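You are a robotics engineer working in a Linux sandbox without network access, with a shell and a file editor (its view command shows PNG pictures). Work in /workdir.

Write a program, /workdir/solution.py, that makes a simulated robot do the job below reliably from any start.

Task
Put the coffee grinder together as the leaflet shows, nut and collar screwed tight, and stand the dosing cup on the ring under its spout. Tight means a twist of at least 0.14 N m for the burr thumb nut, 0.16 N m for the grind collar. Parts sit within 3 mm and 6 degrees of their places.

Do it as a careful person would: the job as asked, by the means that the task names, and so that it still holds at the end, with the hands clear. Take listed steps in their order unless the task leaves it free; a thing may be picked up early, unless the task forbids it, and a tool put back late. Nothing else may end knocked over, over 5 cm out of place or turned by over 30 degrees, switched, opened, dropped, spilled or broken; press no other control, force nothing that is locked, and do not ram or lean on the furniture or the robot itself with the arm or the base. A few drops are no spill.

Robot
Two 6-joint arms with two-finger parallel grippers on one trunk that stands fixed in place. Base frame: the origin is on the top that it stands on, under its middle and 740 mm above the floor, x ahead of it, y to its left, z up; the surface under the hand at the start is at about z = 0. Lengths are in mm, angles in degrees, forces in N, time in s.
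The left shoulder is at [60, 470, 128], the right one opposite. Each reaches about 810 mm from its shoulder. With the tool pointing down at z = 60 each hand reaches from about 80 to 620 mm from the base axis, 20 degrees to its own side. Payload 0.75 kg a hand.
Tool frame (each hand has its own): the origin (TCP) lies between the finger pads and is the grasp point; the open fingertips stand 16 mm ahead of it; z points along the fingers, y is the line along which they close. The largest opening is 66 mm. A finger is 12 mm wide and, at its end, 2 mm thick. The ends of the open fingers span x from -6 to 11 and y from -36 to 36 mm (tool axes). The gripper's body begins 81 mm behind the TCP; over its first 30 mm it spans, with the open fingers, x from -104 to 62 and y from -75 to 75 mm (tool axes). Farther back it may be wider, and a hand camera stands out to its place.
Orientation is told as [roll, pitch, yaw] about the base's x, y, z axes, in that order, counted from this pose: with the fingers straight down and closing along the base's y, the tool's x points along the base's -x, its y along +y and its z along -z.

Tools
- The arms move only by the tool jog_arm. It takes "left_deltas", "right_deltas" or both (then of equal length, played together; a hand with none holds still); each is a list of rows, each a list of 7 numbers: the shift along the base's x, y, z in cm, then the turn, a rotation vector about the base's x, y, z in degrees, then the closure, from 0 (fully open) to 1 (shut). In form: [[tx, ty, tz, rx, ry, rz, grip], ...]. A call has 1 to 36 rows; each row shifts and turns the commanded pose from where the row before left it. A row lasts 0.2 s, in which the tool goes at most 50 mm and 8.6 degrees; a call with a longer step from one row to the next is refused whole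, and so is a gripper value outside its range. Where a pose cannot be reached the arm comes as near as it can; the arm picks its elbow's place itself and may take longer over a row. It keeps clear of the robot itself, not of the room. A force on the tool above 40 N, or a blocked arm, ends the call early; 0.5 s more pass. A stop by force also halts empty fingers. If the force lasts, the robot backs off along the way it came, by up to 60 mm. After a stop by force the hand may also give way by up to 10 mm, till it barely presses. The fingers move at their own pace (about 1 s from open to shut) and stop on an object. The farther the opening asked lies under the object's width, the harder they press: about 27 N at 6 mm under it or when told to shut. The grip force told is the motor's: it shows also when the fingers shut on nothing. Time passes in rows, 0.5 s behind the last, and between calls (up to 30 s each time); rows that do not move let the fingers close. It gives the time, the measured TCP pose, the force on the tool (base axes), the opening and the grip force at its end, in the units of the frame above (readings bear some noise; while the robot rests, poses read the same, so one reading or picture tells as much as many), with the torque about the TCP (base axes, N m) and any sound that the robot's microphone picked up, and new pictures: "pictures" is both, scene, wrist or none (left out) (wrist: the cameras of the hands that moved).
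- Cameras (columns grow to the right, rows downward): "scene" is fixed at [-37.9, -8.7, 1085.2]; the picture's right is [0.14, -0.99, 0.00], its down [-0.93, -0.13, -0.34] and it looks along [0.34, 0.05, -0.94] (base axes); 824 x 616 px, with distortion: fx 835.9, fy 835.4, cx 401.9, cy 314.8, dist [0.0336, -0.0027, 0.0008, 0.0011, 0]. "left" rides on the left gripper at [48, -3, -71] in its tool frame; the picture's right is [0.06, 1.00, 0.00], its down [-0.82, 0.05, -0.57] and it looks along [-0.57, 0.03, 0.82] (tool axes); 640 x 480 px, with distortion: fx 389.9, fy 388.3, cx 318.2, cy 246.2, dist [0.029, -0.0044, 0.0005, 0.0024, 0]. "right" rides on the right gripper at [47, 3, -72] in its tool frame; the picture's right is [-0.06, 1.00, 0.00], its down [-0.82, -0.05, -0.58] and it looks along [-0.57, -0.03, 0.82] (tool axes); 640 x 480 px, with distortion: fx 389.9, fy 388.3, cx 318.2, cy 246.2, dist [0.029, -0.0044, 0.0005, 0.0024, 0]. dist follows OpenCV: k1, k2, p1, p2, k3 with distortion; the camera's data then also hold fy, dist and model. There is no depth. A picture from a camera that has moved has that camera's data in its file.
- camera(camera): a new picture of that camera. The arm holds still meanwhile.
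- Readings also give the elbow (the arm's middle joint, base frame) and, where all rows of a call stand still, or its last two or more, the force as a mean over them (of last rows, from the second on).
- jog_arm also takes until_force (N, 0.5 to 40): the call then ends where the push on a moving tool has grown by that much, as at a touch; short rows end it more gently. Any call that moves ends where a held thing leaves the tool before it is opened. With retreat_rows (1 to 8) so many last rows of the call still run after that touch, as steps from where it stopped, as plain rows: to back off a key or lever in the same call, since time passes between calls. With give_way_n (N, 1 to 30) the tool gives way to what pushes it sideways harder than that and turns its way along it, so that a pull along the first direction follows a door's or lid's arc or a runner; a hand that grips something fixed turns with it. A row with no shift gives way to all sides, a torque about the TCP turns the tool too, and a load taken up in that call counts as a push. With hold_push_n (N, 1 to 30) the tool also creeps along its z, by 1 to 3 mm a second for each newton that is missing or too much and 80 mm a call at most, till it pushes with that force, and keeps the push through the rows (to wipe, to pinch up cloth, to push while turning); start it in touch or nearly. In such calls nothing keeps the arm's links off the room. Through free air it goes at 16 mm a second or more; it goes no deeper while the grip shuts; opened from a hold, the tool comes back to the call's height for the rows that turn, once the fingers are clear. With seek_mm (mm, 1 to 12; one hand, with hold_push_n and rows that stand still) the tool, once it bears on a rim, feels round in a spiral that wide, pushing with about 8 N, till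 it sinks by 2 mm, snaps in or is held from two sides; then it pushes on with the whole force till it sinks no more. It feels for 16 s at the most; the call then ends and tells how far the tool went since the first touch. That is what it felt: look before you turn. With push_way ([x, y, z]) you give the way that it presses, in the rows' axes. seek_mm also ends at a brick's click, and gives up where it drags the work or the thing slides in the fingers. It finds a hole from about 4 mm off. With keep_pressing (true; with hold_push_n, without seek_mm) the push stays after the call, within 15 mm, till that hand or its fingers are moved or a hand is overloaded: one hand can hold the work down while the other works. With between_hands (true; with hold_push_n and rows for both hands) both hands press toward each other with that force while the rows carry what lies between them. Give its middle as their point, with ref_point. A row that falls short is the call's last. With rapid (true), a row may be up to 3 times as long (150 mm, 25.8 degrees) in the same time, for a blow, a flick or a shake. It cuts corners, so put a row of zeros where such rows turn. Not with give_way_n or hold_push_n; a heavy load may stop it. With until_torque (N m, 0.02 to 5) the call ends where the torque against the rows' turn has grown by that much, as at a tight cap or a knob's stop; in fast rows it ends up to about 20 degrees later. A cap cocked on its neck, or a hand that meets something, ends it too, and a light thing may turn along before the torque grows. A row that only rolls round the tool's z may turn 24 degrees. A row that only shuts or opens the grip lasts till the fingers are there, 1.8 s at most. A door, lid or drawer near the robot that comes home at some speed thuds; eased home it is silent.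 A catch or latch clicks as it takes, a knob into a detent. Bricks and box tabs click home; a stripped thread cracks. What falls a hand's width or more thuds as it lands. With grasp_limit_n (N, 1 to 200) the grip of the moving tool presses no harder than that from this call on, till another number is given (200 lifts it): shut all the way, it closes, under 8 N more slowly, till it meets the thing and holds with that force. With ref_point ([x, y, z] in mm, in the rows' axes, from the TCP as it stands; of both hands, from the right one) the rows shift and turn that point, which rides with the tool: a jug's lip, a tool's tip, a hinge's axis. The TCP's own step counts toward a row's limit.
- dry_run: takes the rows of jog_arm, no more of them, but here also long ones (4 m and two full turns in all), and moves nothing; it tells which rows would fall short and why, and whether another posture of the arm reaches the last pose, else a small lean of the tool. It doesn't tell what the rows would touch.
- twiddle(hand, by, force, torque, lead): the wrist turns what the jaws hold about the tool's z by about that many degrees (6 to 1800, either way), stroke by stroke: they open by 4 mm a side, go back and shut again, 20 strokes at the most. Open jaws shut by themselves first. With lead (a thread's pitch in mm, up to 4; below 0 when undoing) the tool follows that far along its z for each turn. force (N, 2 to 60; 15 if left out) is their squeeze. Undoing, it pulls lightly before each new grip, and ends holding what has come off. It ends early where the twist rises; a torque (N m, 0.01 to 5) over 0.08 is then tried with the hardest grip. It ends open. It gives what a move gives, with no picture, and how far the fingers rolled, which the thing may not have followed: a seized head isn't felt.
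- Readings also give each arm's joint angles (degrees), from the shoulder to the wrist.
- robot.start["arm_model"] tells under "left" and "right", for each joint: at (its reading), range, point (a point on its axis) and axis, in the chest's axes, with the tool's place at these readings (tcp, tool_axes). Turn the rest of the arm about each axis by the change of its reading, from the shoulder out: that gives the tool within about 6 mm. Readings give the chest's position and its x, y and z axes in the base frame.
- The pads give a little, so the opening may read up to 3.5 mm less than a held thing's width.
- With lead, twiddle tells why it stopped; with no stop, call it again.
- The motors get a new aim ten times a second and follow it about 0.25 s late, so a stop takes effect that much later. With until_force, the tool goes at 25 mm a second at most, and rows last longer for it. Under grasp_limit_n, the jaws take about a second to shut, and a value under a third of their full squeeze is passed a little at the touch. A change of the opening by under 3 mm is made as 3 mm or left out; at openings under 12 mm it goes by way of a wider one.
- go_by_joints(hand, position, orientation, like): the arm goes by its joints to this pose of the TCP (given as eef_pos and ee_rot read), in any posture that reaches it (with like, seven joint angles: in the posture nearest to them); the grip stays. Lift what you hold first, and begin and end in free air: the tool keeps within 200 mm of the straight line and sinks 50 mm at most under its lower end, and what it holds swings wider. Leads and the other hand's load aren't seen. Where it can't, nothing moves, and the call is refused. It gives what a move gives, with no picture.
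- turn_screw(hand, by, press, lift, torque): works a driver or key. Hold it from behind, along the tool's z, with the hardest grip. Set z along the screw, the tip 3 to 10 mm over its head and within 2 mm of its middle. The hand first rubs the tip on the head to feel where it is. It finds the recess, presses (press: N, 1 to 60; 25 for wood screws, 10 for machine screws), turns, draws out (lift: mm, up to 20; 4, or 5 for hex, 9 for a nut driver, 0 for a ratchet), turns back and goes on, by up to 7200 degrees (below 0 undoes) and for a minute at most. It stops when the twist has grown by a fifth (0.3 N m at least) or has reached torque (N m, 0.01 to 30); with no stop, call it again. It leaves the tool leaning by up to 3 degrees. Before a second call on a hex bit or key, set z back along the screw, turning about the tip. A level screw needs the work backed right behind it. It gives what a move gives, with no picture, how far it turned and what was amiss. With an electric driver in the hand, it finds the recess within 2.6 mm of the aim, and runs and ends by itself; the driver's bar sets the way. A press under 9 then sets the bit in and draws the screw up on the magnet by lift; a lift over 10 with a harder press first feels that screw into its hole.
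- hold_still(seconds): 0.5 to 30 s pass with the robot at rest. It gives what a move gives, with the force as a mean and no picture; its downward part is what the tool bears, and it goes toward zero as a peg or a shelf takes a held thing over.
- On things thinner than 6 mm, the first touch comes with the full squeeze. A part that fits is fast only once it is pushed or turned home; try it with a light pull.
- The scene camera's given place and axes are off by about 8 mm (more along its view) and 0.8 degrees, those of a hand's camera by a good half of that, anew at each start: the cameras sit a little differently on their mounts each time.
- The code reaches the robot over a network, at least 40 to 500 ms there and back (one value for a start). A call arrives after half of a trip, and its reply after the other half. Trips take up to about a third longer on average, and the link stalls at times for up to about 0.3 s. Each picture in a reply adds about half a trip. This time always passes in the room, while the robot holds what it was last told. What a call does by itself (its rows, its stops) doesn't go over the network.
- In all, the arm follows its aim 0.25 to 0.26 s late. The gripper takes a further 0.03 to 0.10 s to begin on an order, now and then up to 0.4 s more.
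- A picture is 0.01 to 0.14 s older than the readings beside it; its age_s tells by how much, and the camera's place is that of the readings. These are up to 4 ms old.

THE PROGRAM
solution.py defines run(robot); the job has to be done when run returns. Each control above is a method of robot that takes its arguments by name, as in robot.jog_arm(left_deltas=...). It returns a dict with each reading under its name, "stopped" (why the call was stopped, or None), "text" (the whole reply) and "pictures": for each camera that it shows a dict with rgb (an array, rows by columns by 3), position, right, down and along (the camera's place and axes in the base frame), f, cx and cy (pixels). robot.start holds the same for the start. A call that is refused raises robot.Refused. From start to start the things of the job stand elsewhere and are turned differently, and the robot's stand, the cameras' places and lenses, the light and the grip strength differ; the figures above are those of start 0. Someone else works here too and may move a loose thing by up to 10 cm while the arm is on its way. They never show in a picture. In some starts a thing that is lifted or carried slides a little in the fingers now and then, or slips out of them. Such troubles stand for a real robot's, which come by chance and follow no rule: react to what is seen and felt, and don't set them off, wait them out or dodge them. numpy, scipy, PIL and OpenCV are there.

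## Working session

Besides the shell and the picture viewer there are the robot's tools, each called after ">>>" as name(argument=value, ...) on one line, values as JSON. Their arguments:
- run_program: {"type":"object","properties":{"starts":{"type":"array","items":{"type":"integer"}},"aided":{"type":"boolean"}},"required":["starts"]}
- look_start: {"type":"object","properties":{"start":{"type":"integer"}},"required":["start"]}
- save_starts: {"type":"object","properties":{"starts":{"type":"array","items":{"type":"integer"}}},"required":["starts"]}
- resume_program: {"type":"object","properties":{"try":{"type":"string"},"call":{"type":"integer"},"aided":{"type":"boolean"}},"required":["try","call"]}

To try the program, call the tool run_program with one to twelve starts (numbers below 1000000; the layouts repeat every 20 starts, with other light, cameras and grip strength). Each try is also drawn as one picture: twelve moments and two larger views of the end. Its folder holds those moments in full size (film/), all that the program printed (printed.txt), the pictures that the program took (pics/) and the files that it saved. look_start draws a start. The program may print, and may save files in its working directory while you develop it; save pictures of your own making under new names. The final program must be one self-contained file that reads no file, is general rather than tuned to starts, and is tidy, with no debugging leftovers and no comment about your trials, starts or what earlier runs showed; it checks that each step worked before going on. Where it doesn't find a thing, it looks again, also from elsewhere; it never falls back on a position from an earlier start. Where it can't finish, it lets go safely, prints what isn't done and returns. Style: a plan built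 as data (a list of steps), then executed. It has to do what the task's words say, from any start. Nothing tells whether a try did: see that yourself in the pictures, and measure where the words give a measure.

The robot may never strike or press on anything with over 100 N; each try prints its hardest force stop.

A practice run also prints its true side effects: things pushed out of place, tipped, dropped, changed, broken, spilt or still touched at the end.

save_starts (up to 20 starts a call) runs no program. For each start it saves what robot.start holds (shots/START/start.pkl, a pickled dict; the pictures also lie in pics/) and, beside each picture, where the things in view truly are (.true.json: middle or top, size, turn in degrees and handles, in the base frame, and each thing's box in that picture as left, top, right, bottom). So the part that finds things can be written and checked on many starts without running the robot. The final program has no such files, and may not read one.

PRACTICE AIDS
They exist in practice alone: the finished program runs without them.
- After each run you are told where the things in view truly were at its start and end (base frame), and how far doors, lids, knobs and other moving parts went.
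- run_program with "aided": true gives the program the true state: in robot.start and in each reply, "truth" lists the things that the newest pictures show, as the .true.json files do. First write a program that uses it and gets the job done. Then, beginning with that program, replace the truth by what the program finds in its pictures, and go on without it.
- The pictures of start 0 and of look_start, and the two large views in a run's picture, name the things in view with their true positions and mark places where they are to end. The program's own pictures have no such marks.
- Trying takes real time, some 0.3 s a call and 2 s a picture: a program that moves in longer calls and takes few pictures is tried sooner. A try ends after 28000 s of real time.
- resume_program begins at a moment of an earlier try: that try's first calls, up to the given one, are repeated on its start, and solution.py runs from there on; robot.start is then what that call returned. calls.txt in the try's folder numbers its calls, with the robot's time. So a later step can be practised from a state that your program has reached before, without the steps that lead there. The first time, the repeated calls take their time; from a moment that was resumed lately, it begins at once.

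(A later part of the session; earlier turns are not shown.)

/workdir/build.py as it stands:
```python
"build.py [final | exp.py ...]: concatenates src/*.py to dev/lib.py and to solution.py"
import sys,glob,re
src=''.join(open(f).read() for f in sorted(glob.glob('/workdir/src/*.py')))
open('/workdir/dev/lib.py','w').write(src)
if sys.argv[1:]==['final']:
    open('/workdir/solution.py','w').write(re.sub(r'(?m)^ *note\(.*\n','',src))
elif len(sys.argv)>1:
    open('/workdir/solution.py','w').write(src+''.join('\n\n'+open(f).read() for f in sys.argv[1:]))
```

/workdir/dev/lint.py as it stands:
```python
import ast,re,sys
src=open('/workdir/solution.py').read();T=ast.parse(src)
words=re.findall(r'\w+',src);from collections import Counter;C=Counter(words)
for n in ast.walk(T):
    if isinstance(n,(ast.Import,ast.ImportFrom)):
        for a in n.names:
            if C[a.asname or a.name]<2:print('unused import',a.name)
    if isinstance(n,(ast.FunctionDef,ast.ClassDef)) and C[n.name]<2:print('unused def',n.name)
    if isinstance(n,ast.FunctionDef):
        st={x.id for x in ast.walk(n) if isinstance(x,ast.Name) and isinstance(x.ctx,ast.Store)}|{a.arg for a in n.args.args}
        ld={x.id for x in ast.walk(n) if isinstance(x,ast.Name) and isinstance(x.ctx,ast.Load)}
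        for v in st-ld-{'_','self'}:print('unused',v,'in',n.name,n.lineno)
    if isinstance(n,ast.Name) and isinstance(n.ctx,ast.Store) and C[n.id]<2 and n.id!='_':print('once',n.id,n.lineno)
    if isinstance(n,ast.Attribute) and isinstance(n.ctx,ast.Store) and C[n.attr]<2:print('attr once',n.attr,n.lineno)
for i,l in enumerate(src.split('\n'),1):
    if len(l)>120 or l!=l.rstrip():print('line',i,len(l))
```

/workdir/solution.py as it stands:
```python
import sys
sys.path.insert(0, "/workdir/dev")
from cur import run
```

>>> run_program(starts=[21,29,35,193,34,33,22,26], aided=true)

```text
start 21: the program ran to its end; ended at 342 s after 172 calls; force stops 0; side effects: none; picture: runs/046_start21/film.png
truly, at the start (base frame, mm): coffee grinder middle [305.0, -6.0, 85.0], turned -28.0 degrees; burr spring middle [272.0, 194.0, 13.0], turned -6.0 degrees; burr spring middle [136.0, 216.0, 13.0], turned 62.0 degrees; cone burr middle [161.0, 25.0, 17.0], turned -107.0 degrees; ring burr middle [52.0, 301.0, 15.0], turned 162.0 degrees; bean hopper middle [313.0, -330.0, 34.0], turned 167.0 degrees; hopper lid middle [258.0, -241.0, 14.0], turned -22.0 degrees; dosing cup middle [130.0, -288.0, 29.0], turned -30.0 degrees; burr thumb nut middle [384.0, 170.0, 8.0], turned 177.0 degrees; grind collar middle [498.0, -146.0, 26.0], turned -133.0 degrees; grinder leaflet middle [551.0, 272.0, 133.0], turned -86.0 degrees; spring block middle [320.0, 225.0, 8.0], turned -90.0 degrees
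truly, at the end (base frame, mm): coffee grinder middle [305.0, -6.0, 85.0], turned -28.0 degrees; burr spring middle [272.0, 194.0, 13.0], turned -6.0 degrees; burr spring middle [136.0, 216.0, 13.0], turned 62.0 degrees; cone burr middle [161.0, 25.0, 17.0], turned -107.0 degrees; ring burr middle [52.0, 301.0, 15.0], turned 162.0 degrees; bean hopper middle [313.0, -330.0, 34.0], turned 167.0 degrees; hopper lid middle [258.0, -241.0, 14.0], turned -22.0 degrees; dosing cup middle [275.0, -63.0, 39.0], turned -39.0 degrees; burr thumb nut middle [384.0, 170.0, 8.0], turned 177.0 degrees; grind collar middle [498.0, -146.0, 26.0], turned -133.0 degrees; spring block middle [320.0, 225.0, 8.0], turned -90.0 degrees; grinder leaflet middle [551.0, 272.0, 133.0], turned -86.0 degrees
done

start 29: the program ran to its end; ended at 250 s after 129 calls; force stops 0; side effects: none; picture: runs/046_start29/film.png
truly, at the start (base frame, mm): coffee grinder middle [235.0, -11.0, 85.0], turned 95.0 degrees; burr spring middle [112.0, 265.0, 13.0], turned 3.0 degrees; burr spring middle [265.0, 232.0, 13.0], turned 158.0 degrees; burr spring middle [189.0, 134.0, 13.0], turned 52.0 degrees; cone burr middle [331.0, 399.0, 17.0], turned 170.0 degrees; ring burr middle [238.0, 317.0, 15.0], turned 59.0 degrees; bean hopper middle [233.0, -412.0, 34.0], turned 39.0 degrees; hopper lid middle [171.0, -186.0, 14.0], turned 61.0 degrees; dosing cup middle [-2.0, -136.0, 29.0], turned -59.0 degrees; burr thumb nut middle [243.0, 142.0, 8.0], turned 48.0 degrees; grind collar middle [318.0, -165.0, 26.0], turned -167.0 degrees; spring block middle [320.0, 225.0, 8.0], turned -90.0 degrees; grinder leaflet middle [517.0, 329.0, 133.0], turned -94.0 degrees
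truly, at the end (base frame, mm): coffee grinder middle [235.0, -11.0, 85.0], turned 95.0 degrees; burr spring middle [112.0, 265.0, 13.0], turned 3.0 degrees; cone burr middle [331.0, 399.0, 17.0], turned 170.0 degrees; ring burr middle [238.0, 317.0, 15.0], turned 59.0 degrees; bean hopper middle [233.0, -412.0, 34.0], turned 39.0 degrees; hopper lid middle [171.0, -186.0, 14.0], turned 61.0 degrees; dosing cup middle [299.0, -5.0, 39.0], turned 6.0 degrees; grind collar middle [318.0, -165.0, 26.0], turned -167.0 degrees; grinder leaflet middle [517.0, 329.0, 133.0], turned -94.0 degrees; spring block middle [320.0, 225.0, 8.0], turned -90.0 degrees
done

start 35: the program ran to its end; ended at 260 s after 123 calls; force stops 0; side effects: none; picture: runs/046_start35/film.png
truly, at the start (base frame, mm): coffee grinder middle [241.0, -151.0, 85.0], turned -75.0 degrees; burr spring middle [314.0, 224.0, 13.0], turned -35.0 degrees; burr spring middle [342.0, 125.0, 13.0], turned 92.0 degrees; burr spring middle [357.0, 284.0, 13.0], turned -156.0 degrees; cone burr middle [170.0, 169.0, 17.0], turned 113.0 degrees; ring burr middle [458.0, 37.0, 15.0], turned -68.0 degrees; bean hopper middle [462.0, -235.0, 34.0], turned 96.0 degrees; hopper lid middle [230.0, -304.0, 14.0], turned -173.0 degrees; dosing cup middle [427.0, -135.0, 29.0], turned -180.0 degrees; burr thumb nut middle [351.0, 1.0, 8.0], turned 79.0 degrees; grind collar middle [335.0, -365.0, 26.0], turned -19.0 degrees; grinder leaflet middle [579.0, 310.0, 133.0], turned -91.0 degrees; spring block middle [420.0, 175.0, 8.0], turned -90.0 degrees
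truly, at the end (base frame, mm): coffee grinder middle [241.0, -151.0, 85.0], turned -75.0 degrees; burr spring middle [314.0, 224.0, 13.0], turned -35.0 degrees; burr spring middle [342.0, 125.0, 13.0], turned 92.0 degrees; burr spring middle [357.0, 284.0, 13.0], turned -156.0 degrees; cone burr middle [170.0, 169.0, 17.0], turned 113.0 degrees; ring burr middle [458.0, 37.0, 15.0], turned -68.0 degrees; bean hopper middle [462.0, -235.0, 34.0], turned 96.0 degrees; hopper lid middle [230.0, -304.0, 14.0], turned -173.0 degrees; dosing cup middle [179.0, -168.0, 39.0], turned 66.0 degrees; burr thumb nut middle [351.0, 1.0, 8.0], turned 79.0 degrees; grind collar middle [335.0, -365.0, 26.0], turned -19.0 degrees; grinder leaflet middle [579.0, 310.0, 133.0], turned -91.0 degrees; spring block middle [420.0, 175.0, 8.0], turned -90.0 degrees
done

start 193: the program ran to its end; ended at 270 s after 138 calls; force stops 0; side effects: none; picture: runs/046_start193/film.png
truly, at the start (base frame, mm): coffee grinder middle [502.0, -21.0, 85.0], turned 72.0 degrees; burr spring middle [326.0, 189.0, 13.0], turned -24.0 degrees; burr spring middle [236.0, 234.0, 13.0], turned -171.0 degrees; cone burr middle [434.0, 367.0, 17.0], turned 132.0 degrees; ring burr middle [266.0, 133.0, 15.0], turned 13.0 degrees; bean hopper middle [453.0, -193.0, 34.0], turned -118.0 degrees; hopper lid middle [422.0, -311.0, 14.0], turned -2.0 degrees; dosing cup middle [279.0, -88.0, 29.0], turned 111.0 degrees; burr thumb nut middle [352.0, 4.0, 8.0], turned 164.0 degrees; grind collar middle [197.0, -240.0, 26.0], turned -62.0 degrees; spring block middle [420.0, 225.0, 8.0], turned -90.0 degrees; grinder leaflet middle [650.0, 307.0, 133.0], turned -94.0 degrees
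truly, at the end (base frame, mm): coffee grinder middle [502.0, -21.0, 85.0], turned 72.0 degrees; burr spring middle [236.0, 234.0, 13.0], turned -171.0 degrees; burr spring middle [254.0, 299.0, 13.0], turned -171.0 degrees; cone burr middle [434.0, 367.0, 17.0], turned 132.0 degrees; ring burr middle [266.0, 133.0, 15.0], turned 13.0 degrees; bean hopper middle [453.0, -193.0, 34.0], turned -118.0 degrees; hopper lid middle [422.0, -311.0, 14.0], turned -2.0 degrees; dosing cup middle [564.0, -42.0, 39.0], turned -111.0 degrees; burr thumb nut middle [352.0, 4.0, 8.0], turned 164.0 degrees; grind collar middle [197.0, -240.0, 26.0], turned -62.0 degrees; spring block middle [420.0, 225.0, 8.0], turned -90.0 degrees
done

start 34: the program ran to its end; ended at 350 s after 150 calls; force stops 0; side effects: none; picture: runs/046_start34/film.png
truly, at the start (base frame, mm): coffee grinder middle [488.0, -73.0, 85.0], turned 130.0 degrees; burr spring middle [293.0, 129.0, 13.0], turned -112.0 degrees; burr spring middle [501.0, 285.0, 13.0], turned -179.0 degrees; burr spring middle [350.0, 194.0, 13.0], turned 152.0 degrees; cone burr middle [511.0, 359.0, 17.0], turned 179.0 degrees; ring burr middle [132.0, 289.0, 15.0], turned 175.0 degrees; bean hopper middle [485.0, -375.0, 34.0], turned -147.0 degrees; hopper lid middle [537.0, -248.0, 14.0], turned -136.0 degrees; dosing cup middle [130.0, -211.0, 29.0], turned 93.0 degrees; burr thumb nut middle [259.0, 50.0, 8.0], turned -161.0 degrees; grind collar middle [197.0, -90.0, 26.0], turned -165.0 degrees; spring block middle [420.0, 225.0, 8.0], turned -90.0 degrees
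truly, at the end (base frame, mm): coffee grinder middle [488.0, -73.0, 85.0], turned 130.0 degrees; burr spring middle [293.0, 129.0, 13.0], turned -112.0 degrees; burr spring middle [350.0, 194.0, 13.0], turned 152.0 degrees; cone burr middle [511.0, 359.0, 17.0], turned 179.0 degrees; ring burr middle [132.0, 289.0, 15.0], turned 175.0 degrees; bean hopper middle [485.0, -375.0, 34.0], turned -147.0 degrees; hopper lid middle [537.0, -248.0, 14.0], turned -136.0 degrees; dosing cup middle [538.0, -32.0, 39.0], turned 75.0 degrees; burr thumb nut middle [259.0, 50.0, 8.0], turned -161.0 degrees; grind collar middle [197.0, -90.0, 26.0], turned -165.0 degrees; spring block middle [420.0, 225.0, 8.0], turned -90.0 degrees
done

start 33: the program ran to its end; ended at 248 s after 126 calls; force stops 0; side effects: none; picture: runs/046_start33/film.png
truly, at the start (base frame, mm): coffee grinder middle [502.0, -21.0, 85.0], turned 72.0 degrees; burr spring middle [326.0, 189.0, 13.0], turned -24.0 degrees; burr spring middle [236.0, 234.0, 13.0], turned -171.0 degrees; burr spring middle [254.0, 299.0, 13.0], turned -171.0 degrees; cone burr middle [434.0, 367.0, 17.0], turned 132.0 degrees; ring burr middle [266.0, 133.0, 15.0], turned 13.0 degrees; bean hopper middle [453.0, -193.0, 34.0], turned -118.0 degrees; hopper lid middle [423.0, -311.0, 14.0], turned -2.0 degrees; dosing cup middle [279.0, -88.0, 29.0], turned 111.0 degrees; burr thumb nut middle [352.0, 4.0, 8.0], turned 164.0 degrees; grind collar middle [197.0, -239.0, 26.0], turned -62.0 degrees; spring block middle [420.0, 225.0, 8.0], turned -90.0 degrees; grinder leaflet middle [650.0, 307.0, 133.0], turned -94.0 degrees
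truly, at the end (base frame, mm): coffee grinder middle [502.0, -21.0, 85.0], turned 72.0 degrees; burr spring middle [326.0, 189.0, 13.0], turned -24.0 degrees; burr spring middle [236.0, 234.0, 13.0], turned -171.0 degrees; burr spring middle [254.0, 299.0, 13.0], turned -171.0 degrees; cone burr middle [434.0, 367.0, 17.0], turned 132.0 degrees; ring burr middle [266.0, 133.0, 15.0], turned 13.0 degrees; bean hopper middle [453.0, -193.0, 34.0], turned -118.0 degrees; hopper lid middle [423.0, -311.0, 14.0], turned -2.0 degrees; dosing cup middle [564.0, -41.0, 39.0], turned -112.0 degrees; burr thumb nut middle [352.0, 4.0, 8.0], turned 164.0 degrees; grind collar middle [197.0, -239.0, 26.0], turned -62.0 degrees; spring block middle [420.0, 225.0, 8.0], turned -90.0 degrees
done

start 22: the program ran to its end; ended at 258 s after 135 calls; force stops 0; side effects: none; picture: runs/046_start22/film.png
truly, at the start (base frame, mm): coffee grinder middle [280.0, 3.0, 85.0], turned -84.0 degrees; burr spring middle [400.0, 246.0, 13.0], turned -124.0 degrees; burr spring middle [247.0, 252.0, 13.0], turned -135.0 degrees; burr spring middle [483.0, -44.0, 13.0], turned 105.0 degrees; cone burr middle [382.0, 175.0, 17.0], turned 143.0 degrees; ring burr middle [224.0, 177.0, 15.0], turned 127.0 degrees; bean hopper middle [180.0, -170.0, 34.0], turned 78.0 degrees; hopper lid middle [41.0, -290.0, 14.0], turned -1.0 degrees; dosing cup middle [78.0, -93.0, 29.0], turned -10.0 degrees; burr thumb nut middle [278.0, 465.0, 8.0], turned 140.0 degrees; grind collar middle [285.0, -370.0, 26.0], turned -22.0 degrees; spring block middle [320.0, 225.0, 8.0], turned -90.0 degrees; grinder leaflet middle [547.0, 327.0, 133.0], turned -91.0 degrees
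truly, at the end (base frame, mm): coffee grinder middle [280.0, 3.0, 85.0], turned -84.0 degrees; burr spring middle [400.0, 246.0, 13.0], turned -124.0 degrees; burr spring middle [247.0, 252.0, 13.0], turned -135.0 degrees; burr spring middle [483.0, -44.0, 13.0], turned 105.0 degrees; cone burr middle [382.0, 175.0, 17.0], turned 143.0 degrees; ring burr middle [224.0, 177.0, 15.0], turned 127.0 degrees; bean hopper middle [180.0, -170.0, 34.0], turned 78.0 degrees; hopper lid middle [41.0, -290.0, 14.0], turned -1.0 degrees; dosing cup middle [215.0, -4.0, 39.0], turned -84.0 degrees; burr thumb nut middle [278.0, 465.0, 8.0], turned 140.0 degrees; grind collar middle [285.0, -370.0, 26.0], turned -22.0 degrees; spring block middle [320.0, 225.0, 8.0], turned -90.0 degrees; grinder leaflet middle [547.0, 327.0, 133.0], turned -91.0 degrees
done

start 26: the program ran to its end; ended at 268 s after 138 calls; force stops 0; side effects: none; picture: runs/046_start26/film.png
truly, at the start (base frame, mm): coffee grinder middle [326.0, -40.0, 85.0], turned -120.0 degrees; burr spring middle [453.0, 124.0, 13.0], turned 81.0 degrees; burr spring middle [411.0, 427.0, 13.0], turned 167.0 degrees; burr spring middle [497.0, 199.0, 13.0], turned -37.0 degrees; cone burr middle [171.0, 366.0, 17.0], turned 7.0 degrees; ring burr middle [271.0, 285.0, 15.0], turned -17.0 degrees; bean hopper middle [210.0, -383.0, 34.0], turned 22.0 degrees; hopper lid middle [220.0, -270.0, 14.0], turned 27.0 degrees; dosing cup middle [547.0, -11.0, 29.0], turned 143.0 degrees; burr thumb nut middle [244.0, 159.0, 8.0], turned -89.0 degrees; grind collar middle [527.0, -135.0, 26.0], turned 174.0 degrees; spring block middle [420.0, 225.0, 8.0], turned -90.0 degrees; grinder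 leaflet middle [644.0, 328.0, 133.0], turned -86.0 degrees
truly, at the end (base frame, mm): coffee grinder middle [326.0, -40.0, 85.0], turned -120.0 degrees; burr spring middle [453.0, 124.0, 13.0], turned 81.0 degrees; burr spring middle [411.0, 427.0, 13.0], turned 167.0 degrees; burr spring middle [497.0, 199.0, 13.0], turned -37.0 degrees; cone burr middle [171.0, 366.0, 17.0], turned 7.0 degrees; ring burr middle [271.0, 285.0, 15.0], turned -17.0 degrees; bean hopper middle [210.0, -383.0, 34.0], turned 22.0 degrees; hopper lid middle [220.0, -270.0, 14.0], turned 27.0 degrees; dosing cup middle [269.0, -6.0, 39.0], turned 169.0 degrees; burr thumb nut middle [244.0, 159.0, 8.0], turned -89.0 degrees; grind collar middle [527.0, -135.0, 26.0], turned 174.0 degrees; spring block middle [420.0, 225.0, 8.0], turned -90.0 degrees
done
```

```bash
cd /workdir && for s in 21 29 35 193 34 33 22 26; do echo "## $s"; grep -E "cup seen|retaken|staged|TROUBLE|settled" runs/046_start$s/log.txt | sed 's/ est .*//;s/T: inG//;s/the cup does not stand.*/off/' | awk '/TROUBLE/{print p; if($0!~/off/)print $0; p=""; next} /retaken/{next} /staged|settled/{printf "%s",$0; next} {p=$0} END{print p}' ; done
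```

```text
## 21

TROUBLE the cup is not where it was 
  staged [ 3.14 -1.54  0.  ]  settled [ 2.73 -1.75  2.07]  cup seen True True [ 2.29 -2.13  0.34]  true [  2.6 -94.6  39. ]
  settled [0.17 0.32 1.92]  cup seen True True [-1.7  -0.22  0.3 ]  true [ -0.6 -92.9  39. ]
  settled [-0.29  0.21  0.89]  cup seen True True [-0.25  1.1   0.43]  true [  0.3 -92.4  39. ]
## 29
  staged [-0.62 -3.44  0.  ]  settled [-0.56 -4.    2.33]  cup seen True True [-0.66 -4.15 -0.18]  true [  1.  -97.3  39. ]
  settled [0.21 0.32 0.32]  cup seen True True [-1.17  0.29 -0.16]  true [  0.4 -92.3  39. ]
## 35
  staged [3.2  1.42 0.  ]  settled [3.08 1.62 1.79]  cup seen True True [3.58 1.24 0.29]  true [  3.5 -92.1  39. ]
  settled [-0.4   0.19  2.7 ]  cup seen True True [0.28 0.98 0.15]  true [  0.4 -92.3  39. ]
## 193
  staged [3.42 0.73 0.  ]  settled [3.46 0.71 2.68]  cup seen True True [3.53 0.76 0.71]  true [  3.  -92.2  39. ]
  settled [-0.26 -0.48  0.75]  cup seen True True [-1.13 -0.57  0.31]  true [ -0.8 -93.5  39. ]
## 34
  staged [ 2.93 -1.92  0.  ]  settled [ 2.43 -1.91  1.04]  cup seen True True [ 3.38 -2.44  0.12]  true [  2.3 -95.2  39. ]
  settled [ 0.57 -0.01  3.23]  cup seen True True [1.91 0.72 0.18]  true [  1.3 -91.8  39. ]
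  settled [-0.06 -0.15  2.93]  cup seen True True [ 0.4  -0.88  0.14]  true [ -0.7 -92.7  39. ]
## 33
  staged [ 2.88 -1.99  0.  ]  settled [ 2.95 -2.35  0.8 ]  cup seen True True [ 3.09 -2.94  0.73]  true [  3.  -95.4  39. ]
  settled [0.15 0.41 1.17]  cup seen True True [-0.81 -1.16  0.32]  true [  0.1 -93.1  39. ]
## 22
  staged [-0.84  3.4   0.  ]  settled [-0.46  3.46  2.35]  cup seen True True [-0.6   3.28  0.78]  true [ -0.4 -89.3  39. ]
  settled [ 0.18 -0.1   1.57]  cup seen True True [ 0.34 -0.43  0.44]  true [  0.2 -93.4  39. ]
## 26
  staged [-3.45  0.56  0.  ]  settled [-3.54  0.2   0.73]  cup seen True True [-3.53  0.29  0.41]  true [ -4.2 -92.8  39. ]
  settled [ 0.17 -0.38  0.79]  cup seen True True [-0.1  -1.43  0.44]  true [ -0.9 -94.4  39. ]
```

```bash
cd /workdir && python3 build.py final && python3 dev/lint.py; awk 'length>120' solution.py | wc -l; grep -c 'note(' solution.py; wc solution.py; python3 -c "import solution; print(solution.run)"; diff <(cat dev/final_c.py) solution.py
```

```text
unused eye in edges 250
unused eye in edges 375
0
0
  2303  12565 103269 solution.py
<function run at 0x7f0dde05a020>
709a710
>     left_by: tuple = None
1866,1869c1867,1871
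< def let_go(arm, part):
<     """Opens the fingers, leaving the part where it is, and backs the hand off."""
<     pose = arm.tool @ part.place.pose
<     arm.push([arm.q])
---
> def let_go(arm, part, pressing=True):
>     """Stops pressing, opens the fingers, leaving the part where it is, and backs the hand off."""
>     pose, part.left_by = arm.tool @ part.place.pose, (arm, arm.q)
>     if pressing:
>         arm.push([arm.q])
2165c2167,2174
< def stand_cup(cell, cup):
---
> def off_ring(cell, cup):
>     """How far the cup stands from the middle of the ring; infinite if it is not let go or not on the map."""
>     if not (cup.left_by and cup.place) or cup.place.hand:
>         return np.inf
>     return norm((inv(cell.world.grinder.place.pose) @ cup.place.pose)[:2, 3] - Grinder.RING[:2])
> 
> 
> def bring_cup(cell, cup):
2170,2174c2179,2218
<     course.glide(course.way[-2] - 2 * Z, .6, 1)
<     course.press(Grinder.RING - 3 * Z)
<     check_hold(course.arm, cup)
<     let_go(course.arm, cup)
<     confirm(cell, course.arm, cup, Grinder.RING)
---
>     return course
> 
> 
> def retake_cup(cell, cup):
>     """Grips the cup just as it was let go, so that the errors of the arm cancel when it is shifted."""
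>     arm, q = cup.left_by
>     pose = shift(-Z) @ arm.rig.tool(q)
>     arm.other.rest()
>     arm.set_opening(cup.width + 7)
>     arm.approach(pose)
>     arm.glide(pose @ shift(-10 * Z))
>     arm.settle(pose, PINCH, .7, 1)
>     arm.set_opening(0, grasp_limit_n=cup.squeeze)
>     if not arm.grips(cup):
>         arm.set_opening(cup.width + 7)
>         arm.withdraw()
>         rule_out(cup)
>         raise Trouble("the cup is not where it was")
>     cup.hold(arm.hand, inv(arm.tool) @ cup.place.pose, .6, 1)
>     arm.rise(3.5)
>     return Course(arm, cup, cell.world.grinder, None, 0)
> 
> 
> def stand_cup(cell, cup):
>     """Stands the cup on the ring and measures it against the ring from several sides. A new try shifts it."""
>     grinder = cell.world.grinder
>     course = retake_cup(cell, cup) if off_ring(cell, cup) < 15 else bring_cup(cell, cup)
>     course.glide(Grinder.RING + 1.6 * Z, .45, .9)
>     let_go(course.arm, cup, pressing=False)
>     jostle(grinder)
>     cup.put(grinder.place.pose @ shift(Grinder.RING), spread(3, .5, .2, .01), None)
>     course.arm.set_opening(FULL_OPENING)
>     sightings = 0
>     for _, shown in glances(course.arm, [grinder, cup], cup.middle):
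>         if (sightings := sightings + bool(shown)) == 3:
>             break
>     if not sightings:
>         forget(cup, cup.middle)
>     if off_ring(cell, cup) > 1.6:
>         raise Trouble("the cup does not stand in the middle of the ring")
```

```bash
cd /workdir; ls; ls dev; cat dev/cupoff.py
```

```text
build.py
dev
ev.sh
exp
exp_old
lf.sh
lg.sh
log.txt
mk.sh
pics
runs
shots
solution.py
src
src_s10
src_s3
src_s4
src_s5
src_s6
src_s7
src_s8
src_s9
start0
F_029_start0.pkl
F_029_start1.pkl
F_029_start2.pkl
F_029_start3.pkl
F_031_start1.pkl
F_031_start2.pkl
F_031_start3.pkl
F_031_start4.pkl
F_032_start45.pkl
F_032_start50.pkl
F_032_start53.pkl
F_032_start54.pkl
F_032_start55.pkl
F_032_start57.pkl
Q_033_start47.pkl
Q_033_start48.pkl
Q_033_start49.pkl
Q_034_start66.pkl
Q_035_start81.pkl
Q_035_start82.pkl
Q_035_start83.pkl
Q_035_start84.pkl
Q_035_start87.pkl
Q_035_start91.pkl
Q_041_start153.pkl
S_039_start100.pkl
S_039_start101.pkl
S_039_start102.pkl
S_039_start103.pkl
S_039_start104.pkl
S_039_start105.pkl
S_039_start106.pkl
S_039_start110.pkl
S_039_start113.pkl
S_039_start114.pkl
S_039_start115.pkl
S_039_start117.pkl
W20.pkl
W21.pkl
W22.pkl
W23.pkl
W24.pkl
W25.pkl
W26.pkl
W27.pkl
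W28.pkl
W29.pkl
W30.pkl
W31.pkl
W32.pkl
W33.pkl
W34.pkl
W35.pkl
W36.pkl
W37.pkl
W38.pkl
W39.pkl
__pycache__
b1.py
ba.py
ba2.py
base.py
bf.py
c1.py
c10.py
c2.py
c3.py
c4.py
c5.py
c6.py
c7.py
c8.py
c9.py
cs.pkl
cs.py
cs2.py
cs3.py
cupoff.py
cuptrace.py
cur.py
cur29.py
cur31.py
cur32.py
cur33.py
cur34.py
cur35.py
cur39.py
cur41.py
cw.py
ed.py
f0.py
f1.py
f10.py
f11.py
f12.py
f13.py
f14.py
f15.py
f2.py
f3.py
f4.py
f5.py
f6.py
f7.py
f8.py
f9.py
fd.py
fd2.py
fd3.py
fd4.py
final_a.py
final_b.py
final_c.py
g0.py
g1.pkl
g1.py
g2.pkl
g2.py
g3.pkl
g3.py
hb.py
inner.py
k0.py
k1.py
k2.py
k3.py
lay.py
lib.py
lint.py
log.txt
m.py
mont.py
p0.py
pics
pl.py
pl2.py
pl3.py
q1.py
q2.py
q3.py
q4.py
q5.py
q6.py
q7.py
q9.py
rp.py
rq.py
rs.py
runs
s1.pkl
s1.py
s2.py
s3.py
sfm.py
sv.py
t0.py
t1.py
tq.py
tr.py
v.py
vis.py
import numpy as np
D={133:((501,-21,72),(474,-13),(564,-42)),160:((281,-40,-88),(309,-39),(217,-41)),161:((307,-8,-29),(320.5,16.5),(277,-64)),162:((280,3,-84),(307.5,6),(216,-3)),
163:((284,-73,89),(256,-73),(351,-74)),164:((202,65,179),(201.5,37.3),(204,130)),165:((307,48,-90),(335,48),(242,49)),166:((326,-40,-120),(350,-53.7),(271,-7)),
167:((239,133,-87),(267,133.5),(174,131)),170:((362,50,-90),(390,50),(298,50)),173:((503,-30,67),(478,-19.6),(563,-55)),174:((487,-74,130),(466,-92.6),(539,-32)),
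168:((280,131,-101),(307,125.6),(215,143)),169:((236,-12,95),(208,-15),(299,-7)),171:((325,117,92),(297.5,115.7),(392,119)),172:((232,35,-90),(260,35),(167,35)),
175:((233,-155,-75),(260,-148),(171,-170)),176:((214,111,-21),(224,137),(191,52)),177:((433,-41,12),(427,-13.6),(446,-104)),178:((245,28,96),(217,26),(309,36)),
179:((282,87,-85),(310,88.7),(217,80)),186:((326,-39,-120),(350,-53),(271,-6)),193:((501,-27,70),(474.4,-17),(566,-49)),194:((488,-73,130),(466.6,-91),(538,-31))}
O=[]
for k,((x,y,a),ax,c) in D.items():
    a=np.radians(a);u=np.array([np.sin(a),-np.cos(a)]);v=np.array([np.cos(a),np.sin(a)])
    mid=(np.array([x,y])+np.array(ax)+27.7*u)/2
    d=np.array(c)-mid-(93.3-27.7)*u;O.append((d@u,d@v));print(k,'out %.1f side %.1f  |%.1f|'%(d@u,d@v,np.hypot(*d)))
print(np.mean(O,0),np.median(O,0))
```

```bash
cd /workdir && cp solution.py dev/final_d.py && cp -r src src_s11 && sed -n 2120,2303p solution.py
```

```text
    stroke = best_stroke(cell, part, height_on_axis(cell, part), thread.end)
    arm, first, last = stroke.arm, *stroke.spins[[0, -1]]
    arm.other.rest()
    arm.set_opening(part.width + 10)
    arm.approach(stroke.tool(first))
    cell.look(arm, cell.world.grinder, part)
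    arm.glide(stroke.tool(first))
    easy, rises, tight, sink = [list(stroke.twists())], [], 0, thread.pitch * (first - last) / 360
    for _ in range(int(2 * (stroke.height - thread.end) / sink) + 10):
        arm.move(stroke.postures(stroke.spin, first))
        take_up(cell, part, thread, stroke)
        left, usual = stroke.height - thread.end, np.median(easy, axis=0)
        if left < sink + 1.5:
            tight += bites(stroke, thread, usual, rises, thread.split) and left < sink + 1
        elif len(easy) > 2:
            arm.push(stroke.postures(first, last), 20)
        elif not bites(stroke, thread, usual, rises, 1):
            easy.append(usual + rises[-len(usual):])
        arm.set_opening(part.width + 10)
        if tight >= thread.grips and left < 1:
            jostle(cell.world.grinder)
            arm.glide(arm.tool @ shift(-BACK * Z))
            confirm(cell, arm, part, thread.end * Z)
            return
        stroke.height = max(stroke.height - sink, thread.end)
    raise Trouble(f"the {part.name} does not come tight")


def screw_on(cell, part, thread):
    if height_on_axis(cell, part) > thread.start.rim + 2:
        start_thread(cell, part, thread)
    tighten(cell, part, thread)


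# ---------------------------------------------------------------- the cup

def cup_goals(cell, cup):
    """The ways in under the spout that are clear for the cup."""
    grinder, room = cell.world.grinder, planning_room(cell.arms["left"], cup, FULL_OPENING)
    over, ways = Grinder.RING + 5 * Z, []
    for side in (-Y, X, -X, unit(X - Y), unit(-X - Y)):
        way = np.array([over + 55 * side + 30 * Z, over + 55 * side, over + 28 * side, over, Grinder.RING])
        if room.distance(apply(grinder.place.pose, way[:3, None] + cup.shape.skin)).min() > 3:
            ways.append(way)
    return [Goal(grinder, way) for way in ways]


def off_ring(cell, cup):
    """How far the cup stands from the middle of the ring; infinite if it is not let go or not on the map."""
    if not (cup.left_by and cup.place) or cup.place.hand:
        return np.inf
    return norm((inv(cell.world.grinder.place.pose) @ cup.place.pose)[:2, 3] - Grinder.RING[:2])


def bring_cup(cell, cup):
    course = fetch(cell, cup, cup_goals(cell, cup))
    line_up(cell, course, course.way[1])
    course.glide(course.way[-2], 1, 1.5)
    check_hold(course.arm, cup, cell.world.grinder)
    return course


def retake_cup(cell, cup):
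    """Grips the cup just as it was let go, so that the errors of the arm cancel when it is shifted."""
    arm, q = cup.left_by
    pose = shift(-Z) @ arm.rig.tool(q)
    arm.other.rest()
    arm.set_opening(cup.width + 7)
    arm.approach(pose)
    arm.glide(pose @ shift(-10 * Z))
    arm.settle(pose, PINCH, .7, 1)
    arm.set_opening(0, grasp_limit_n=cup.squeeze)
    if not arm.grips(cup):
        arm.set_opening(cup.width + 7)
        arm.withdraw()
        rule_out(cup)
        raise Trouble("the cup is not where it was")
    cup.hold(arm.hand, inv(arm.tool) @ cup.place.pose, .6, 1)
    arm.rise(3.5)
    return Course(arm, cup, cell.world.grinder, None, 0)


def stand_cup(cell, cup):
    """Stands the cup on the ring and measures it against the ring from several sides. A new try shifts it."""
    grinder = cell.world.grinder
    course = retake_cup(cell, cup) if off_ring(cell, cup) < 15 else bring_cup(cell, cup)
    course.glide(Grinder.RING + 1.6 * Z, .45, .9)
    let_go(course.arm, cup, pressing=False)
    jostle(grinder)
    cup.put(grinder.place.pose @ shift(Grinder.RING), spread(3, .5, .2, .01), None)
    course.arm.set_opening(FULL_OPENING)
    sightings = 0
    for _, shown in glances(course.arm, [grinder, cup], cup.middle):
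        if (sightings := sightings + bool(shown)) == 3:
            break
    if not sightings:
        forget(cup, cup.middle)
    if off_ring(cell, cup) > 1.6:
        raise Trouble("the cup does not stand in the middle of the ring")


# ---------------------------------------------------------------- the plan

@dataclass
class Step:
    task: str
    skill: object
    part: str = None
    details: tuple = ()


def pocket(index):
    return Seat(Grinder.POCKETS[index] + Grinder.POCKET_FLOOR * Z, Grinder.SEAT, Grinder.SEAT)


NUT_THREAD = Thread(Seat(168.3 * Z, Grinder.SHAFT_TOP, Grinder.SHAFT_TOP), end=161, pitch=1.25,
                    split=2, rise=.075, steps=9, grips=3)
COLLAR_THREAD = Thread(Seat(141.5 * Z, Grinder.SEAT, 176), end=137, pitch=1.5, split=3, rise=.19, steps=3, grips=2)

PLAN = [
    Step("calibrate the cameras", wake),
    Step("find the grinder and its parts", take_stock),
    Step("put the first spring into its pocket", insert, "spring 1", (pocket(0),)),
    Step("put the second spring into its pocket", insert, "spring 2", (pocket(1),)),
    Step("put the third spring into its pocket", insert, "spring 3", (pocket(2),)),
    Step("slide the cone burr onto the shaft", insert, "cone burr",
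         (Seat(Grinder.FLOOR * Z, Grinder.SHAFT_TOP, Grinder.SHAFT_TOP),)),
    Step("screw the thumb nut tight on the shaft", screw_on, "thumb nut", (NUT_THREAD,)),
    Step("set the ring burr on the springs", insert, "ring burr", (Seat(139 * Z, Grinder.SEAT, 176),)),
    Step("screw the collar tight over the ring burr", screw_on, "collar", (COLLAR_THREAD,)),
    Step("put the hopper into the collar", insert, "hopper", (Seat(176.6 * Z, 188.5, 188.5),)),
    Step("put the lid on the hopper", insert, "lid", (Seat(237.4 * Z, 244.5, 244.5),)),
    Step("stand the cup on the ring under the spout", stand_cup, "cup"),
]


def regain(cell):
    """After a mishap: notes what has left a hand."""
    for arm in cell.arms.values():
        part = arm.load
        if part and not arm.grips(part):
            forget(part, apply(arm.tool, PINCH))
            arm.set_opening(FULL_OPENING)


def perform(cell, step, tries=9):
    """Carries out a step, with new tries after mishaps; returns the last trouble, or None."""
    part = [cell.world.things[step.part]] if step.part else []
    for attempt in range(tries):
        try:
            regain(cell)
            for arm in cell.arms.values():
                if arm.load and (arm.load not in part or attempt % 3 == 2):
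                    set_down(arm, arm.load)
            if part:
                recover_place(cell, cell.world.grinder)
            step.skill(cell, *part, *step.details)
            return None
        except MISHAPS as trouble:
            last = trouble
    return last


def clear_hands(cell):
    """Sets down whatever is still held, and takes both arms to rest."""
    regain(cell)
    for arm in cell.arms.values():
        with suppress(*MISHAPS):
            if arm.load:
                set_down(arm, arm.load)
        with suppress(*MISHAPS):
            arm.rest()


def run(robot):
    cell = Cell(robot)
    for number, step in enumerate(PLAN):
        trouble = perform(cell, step)
        if trouble:
            print(f"Not done, as {trouble}: " + "; ".join(step.task for step in PLAN[number:]))
            break
    else:
        print("The grinder is assembled and the cup stands under its spout.")
    clear_hands(cell)
```

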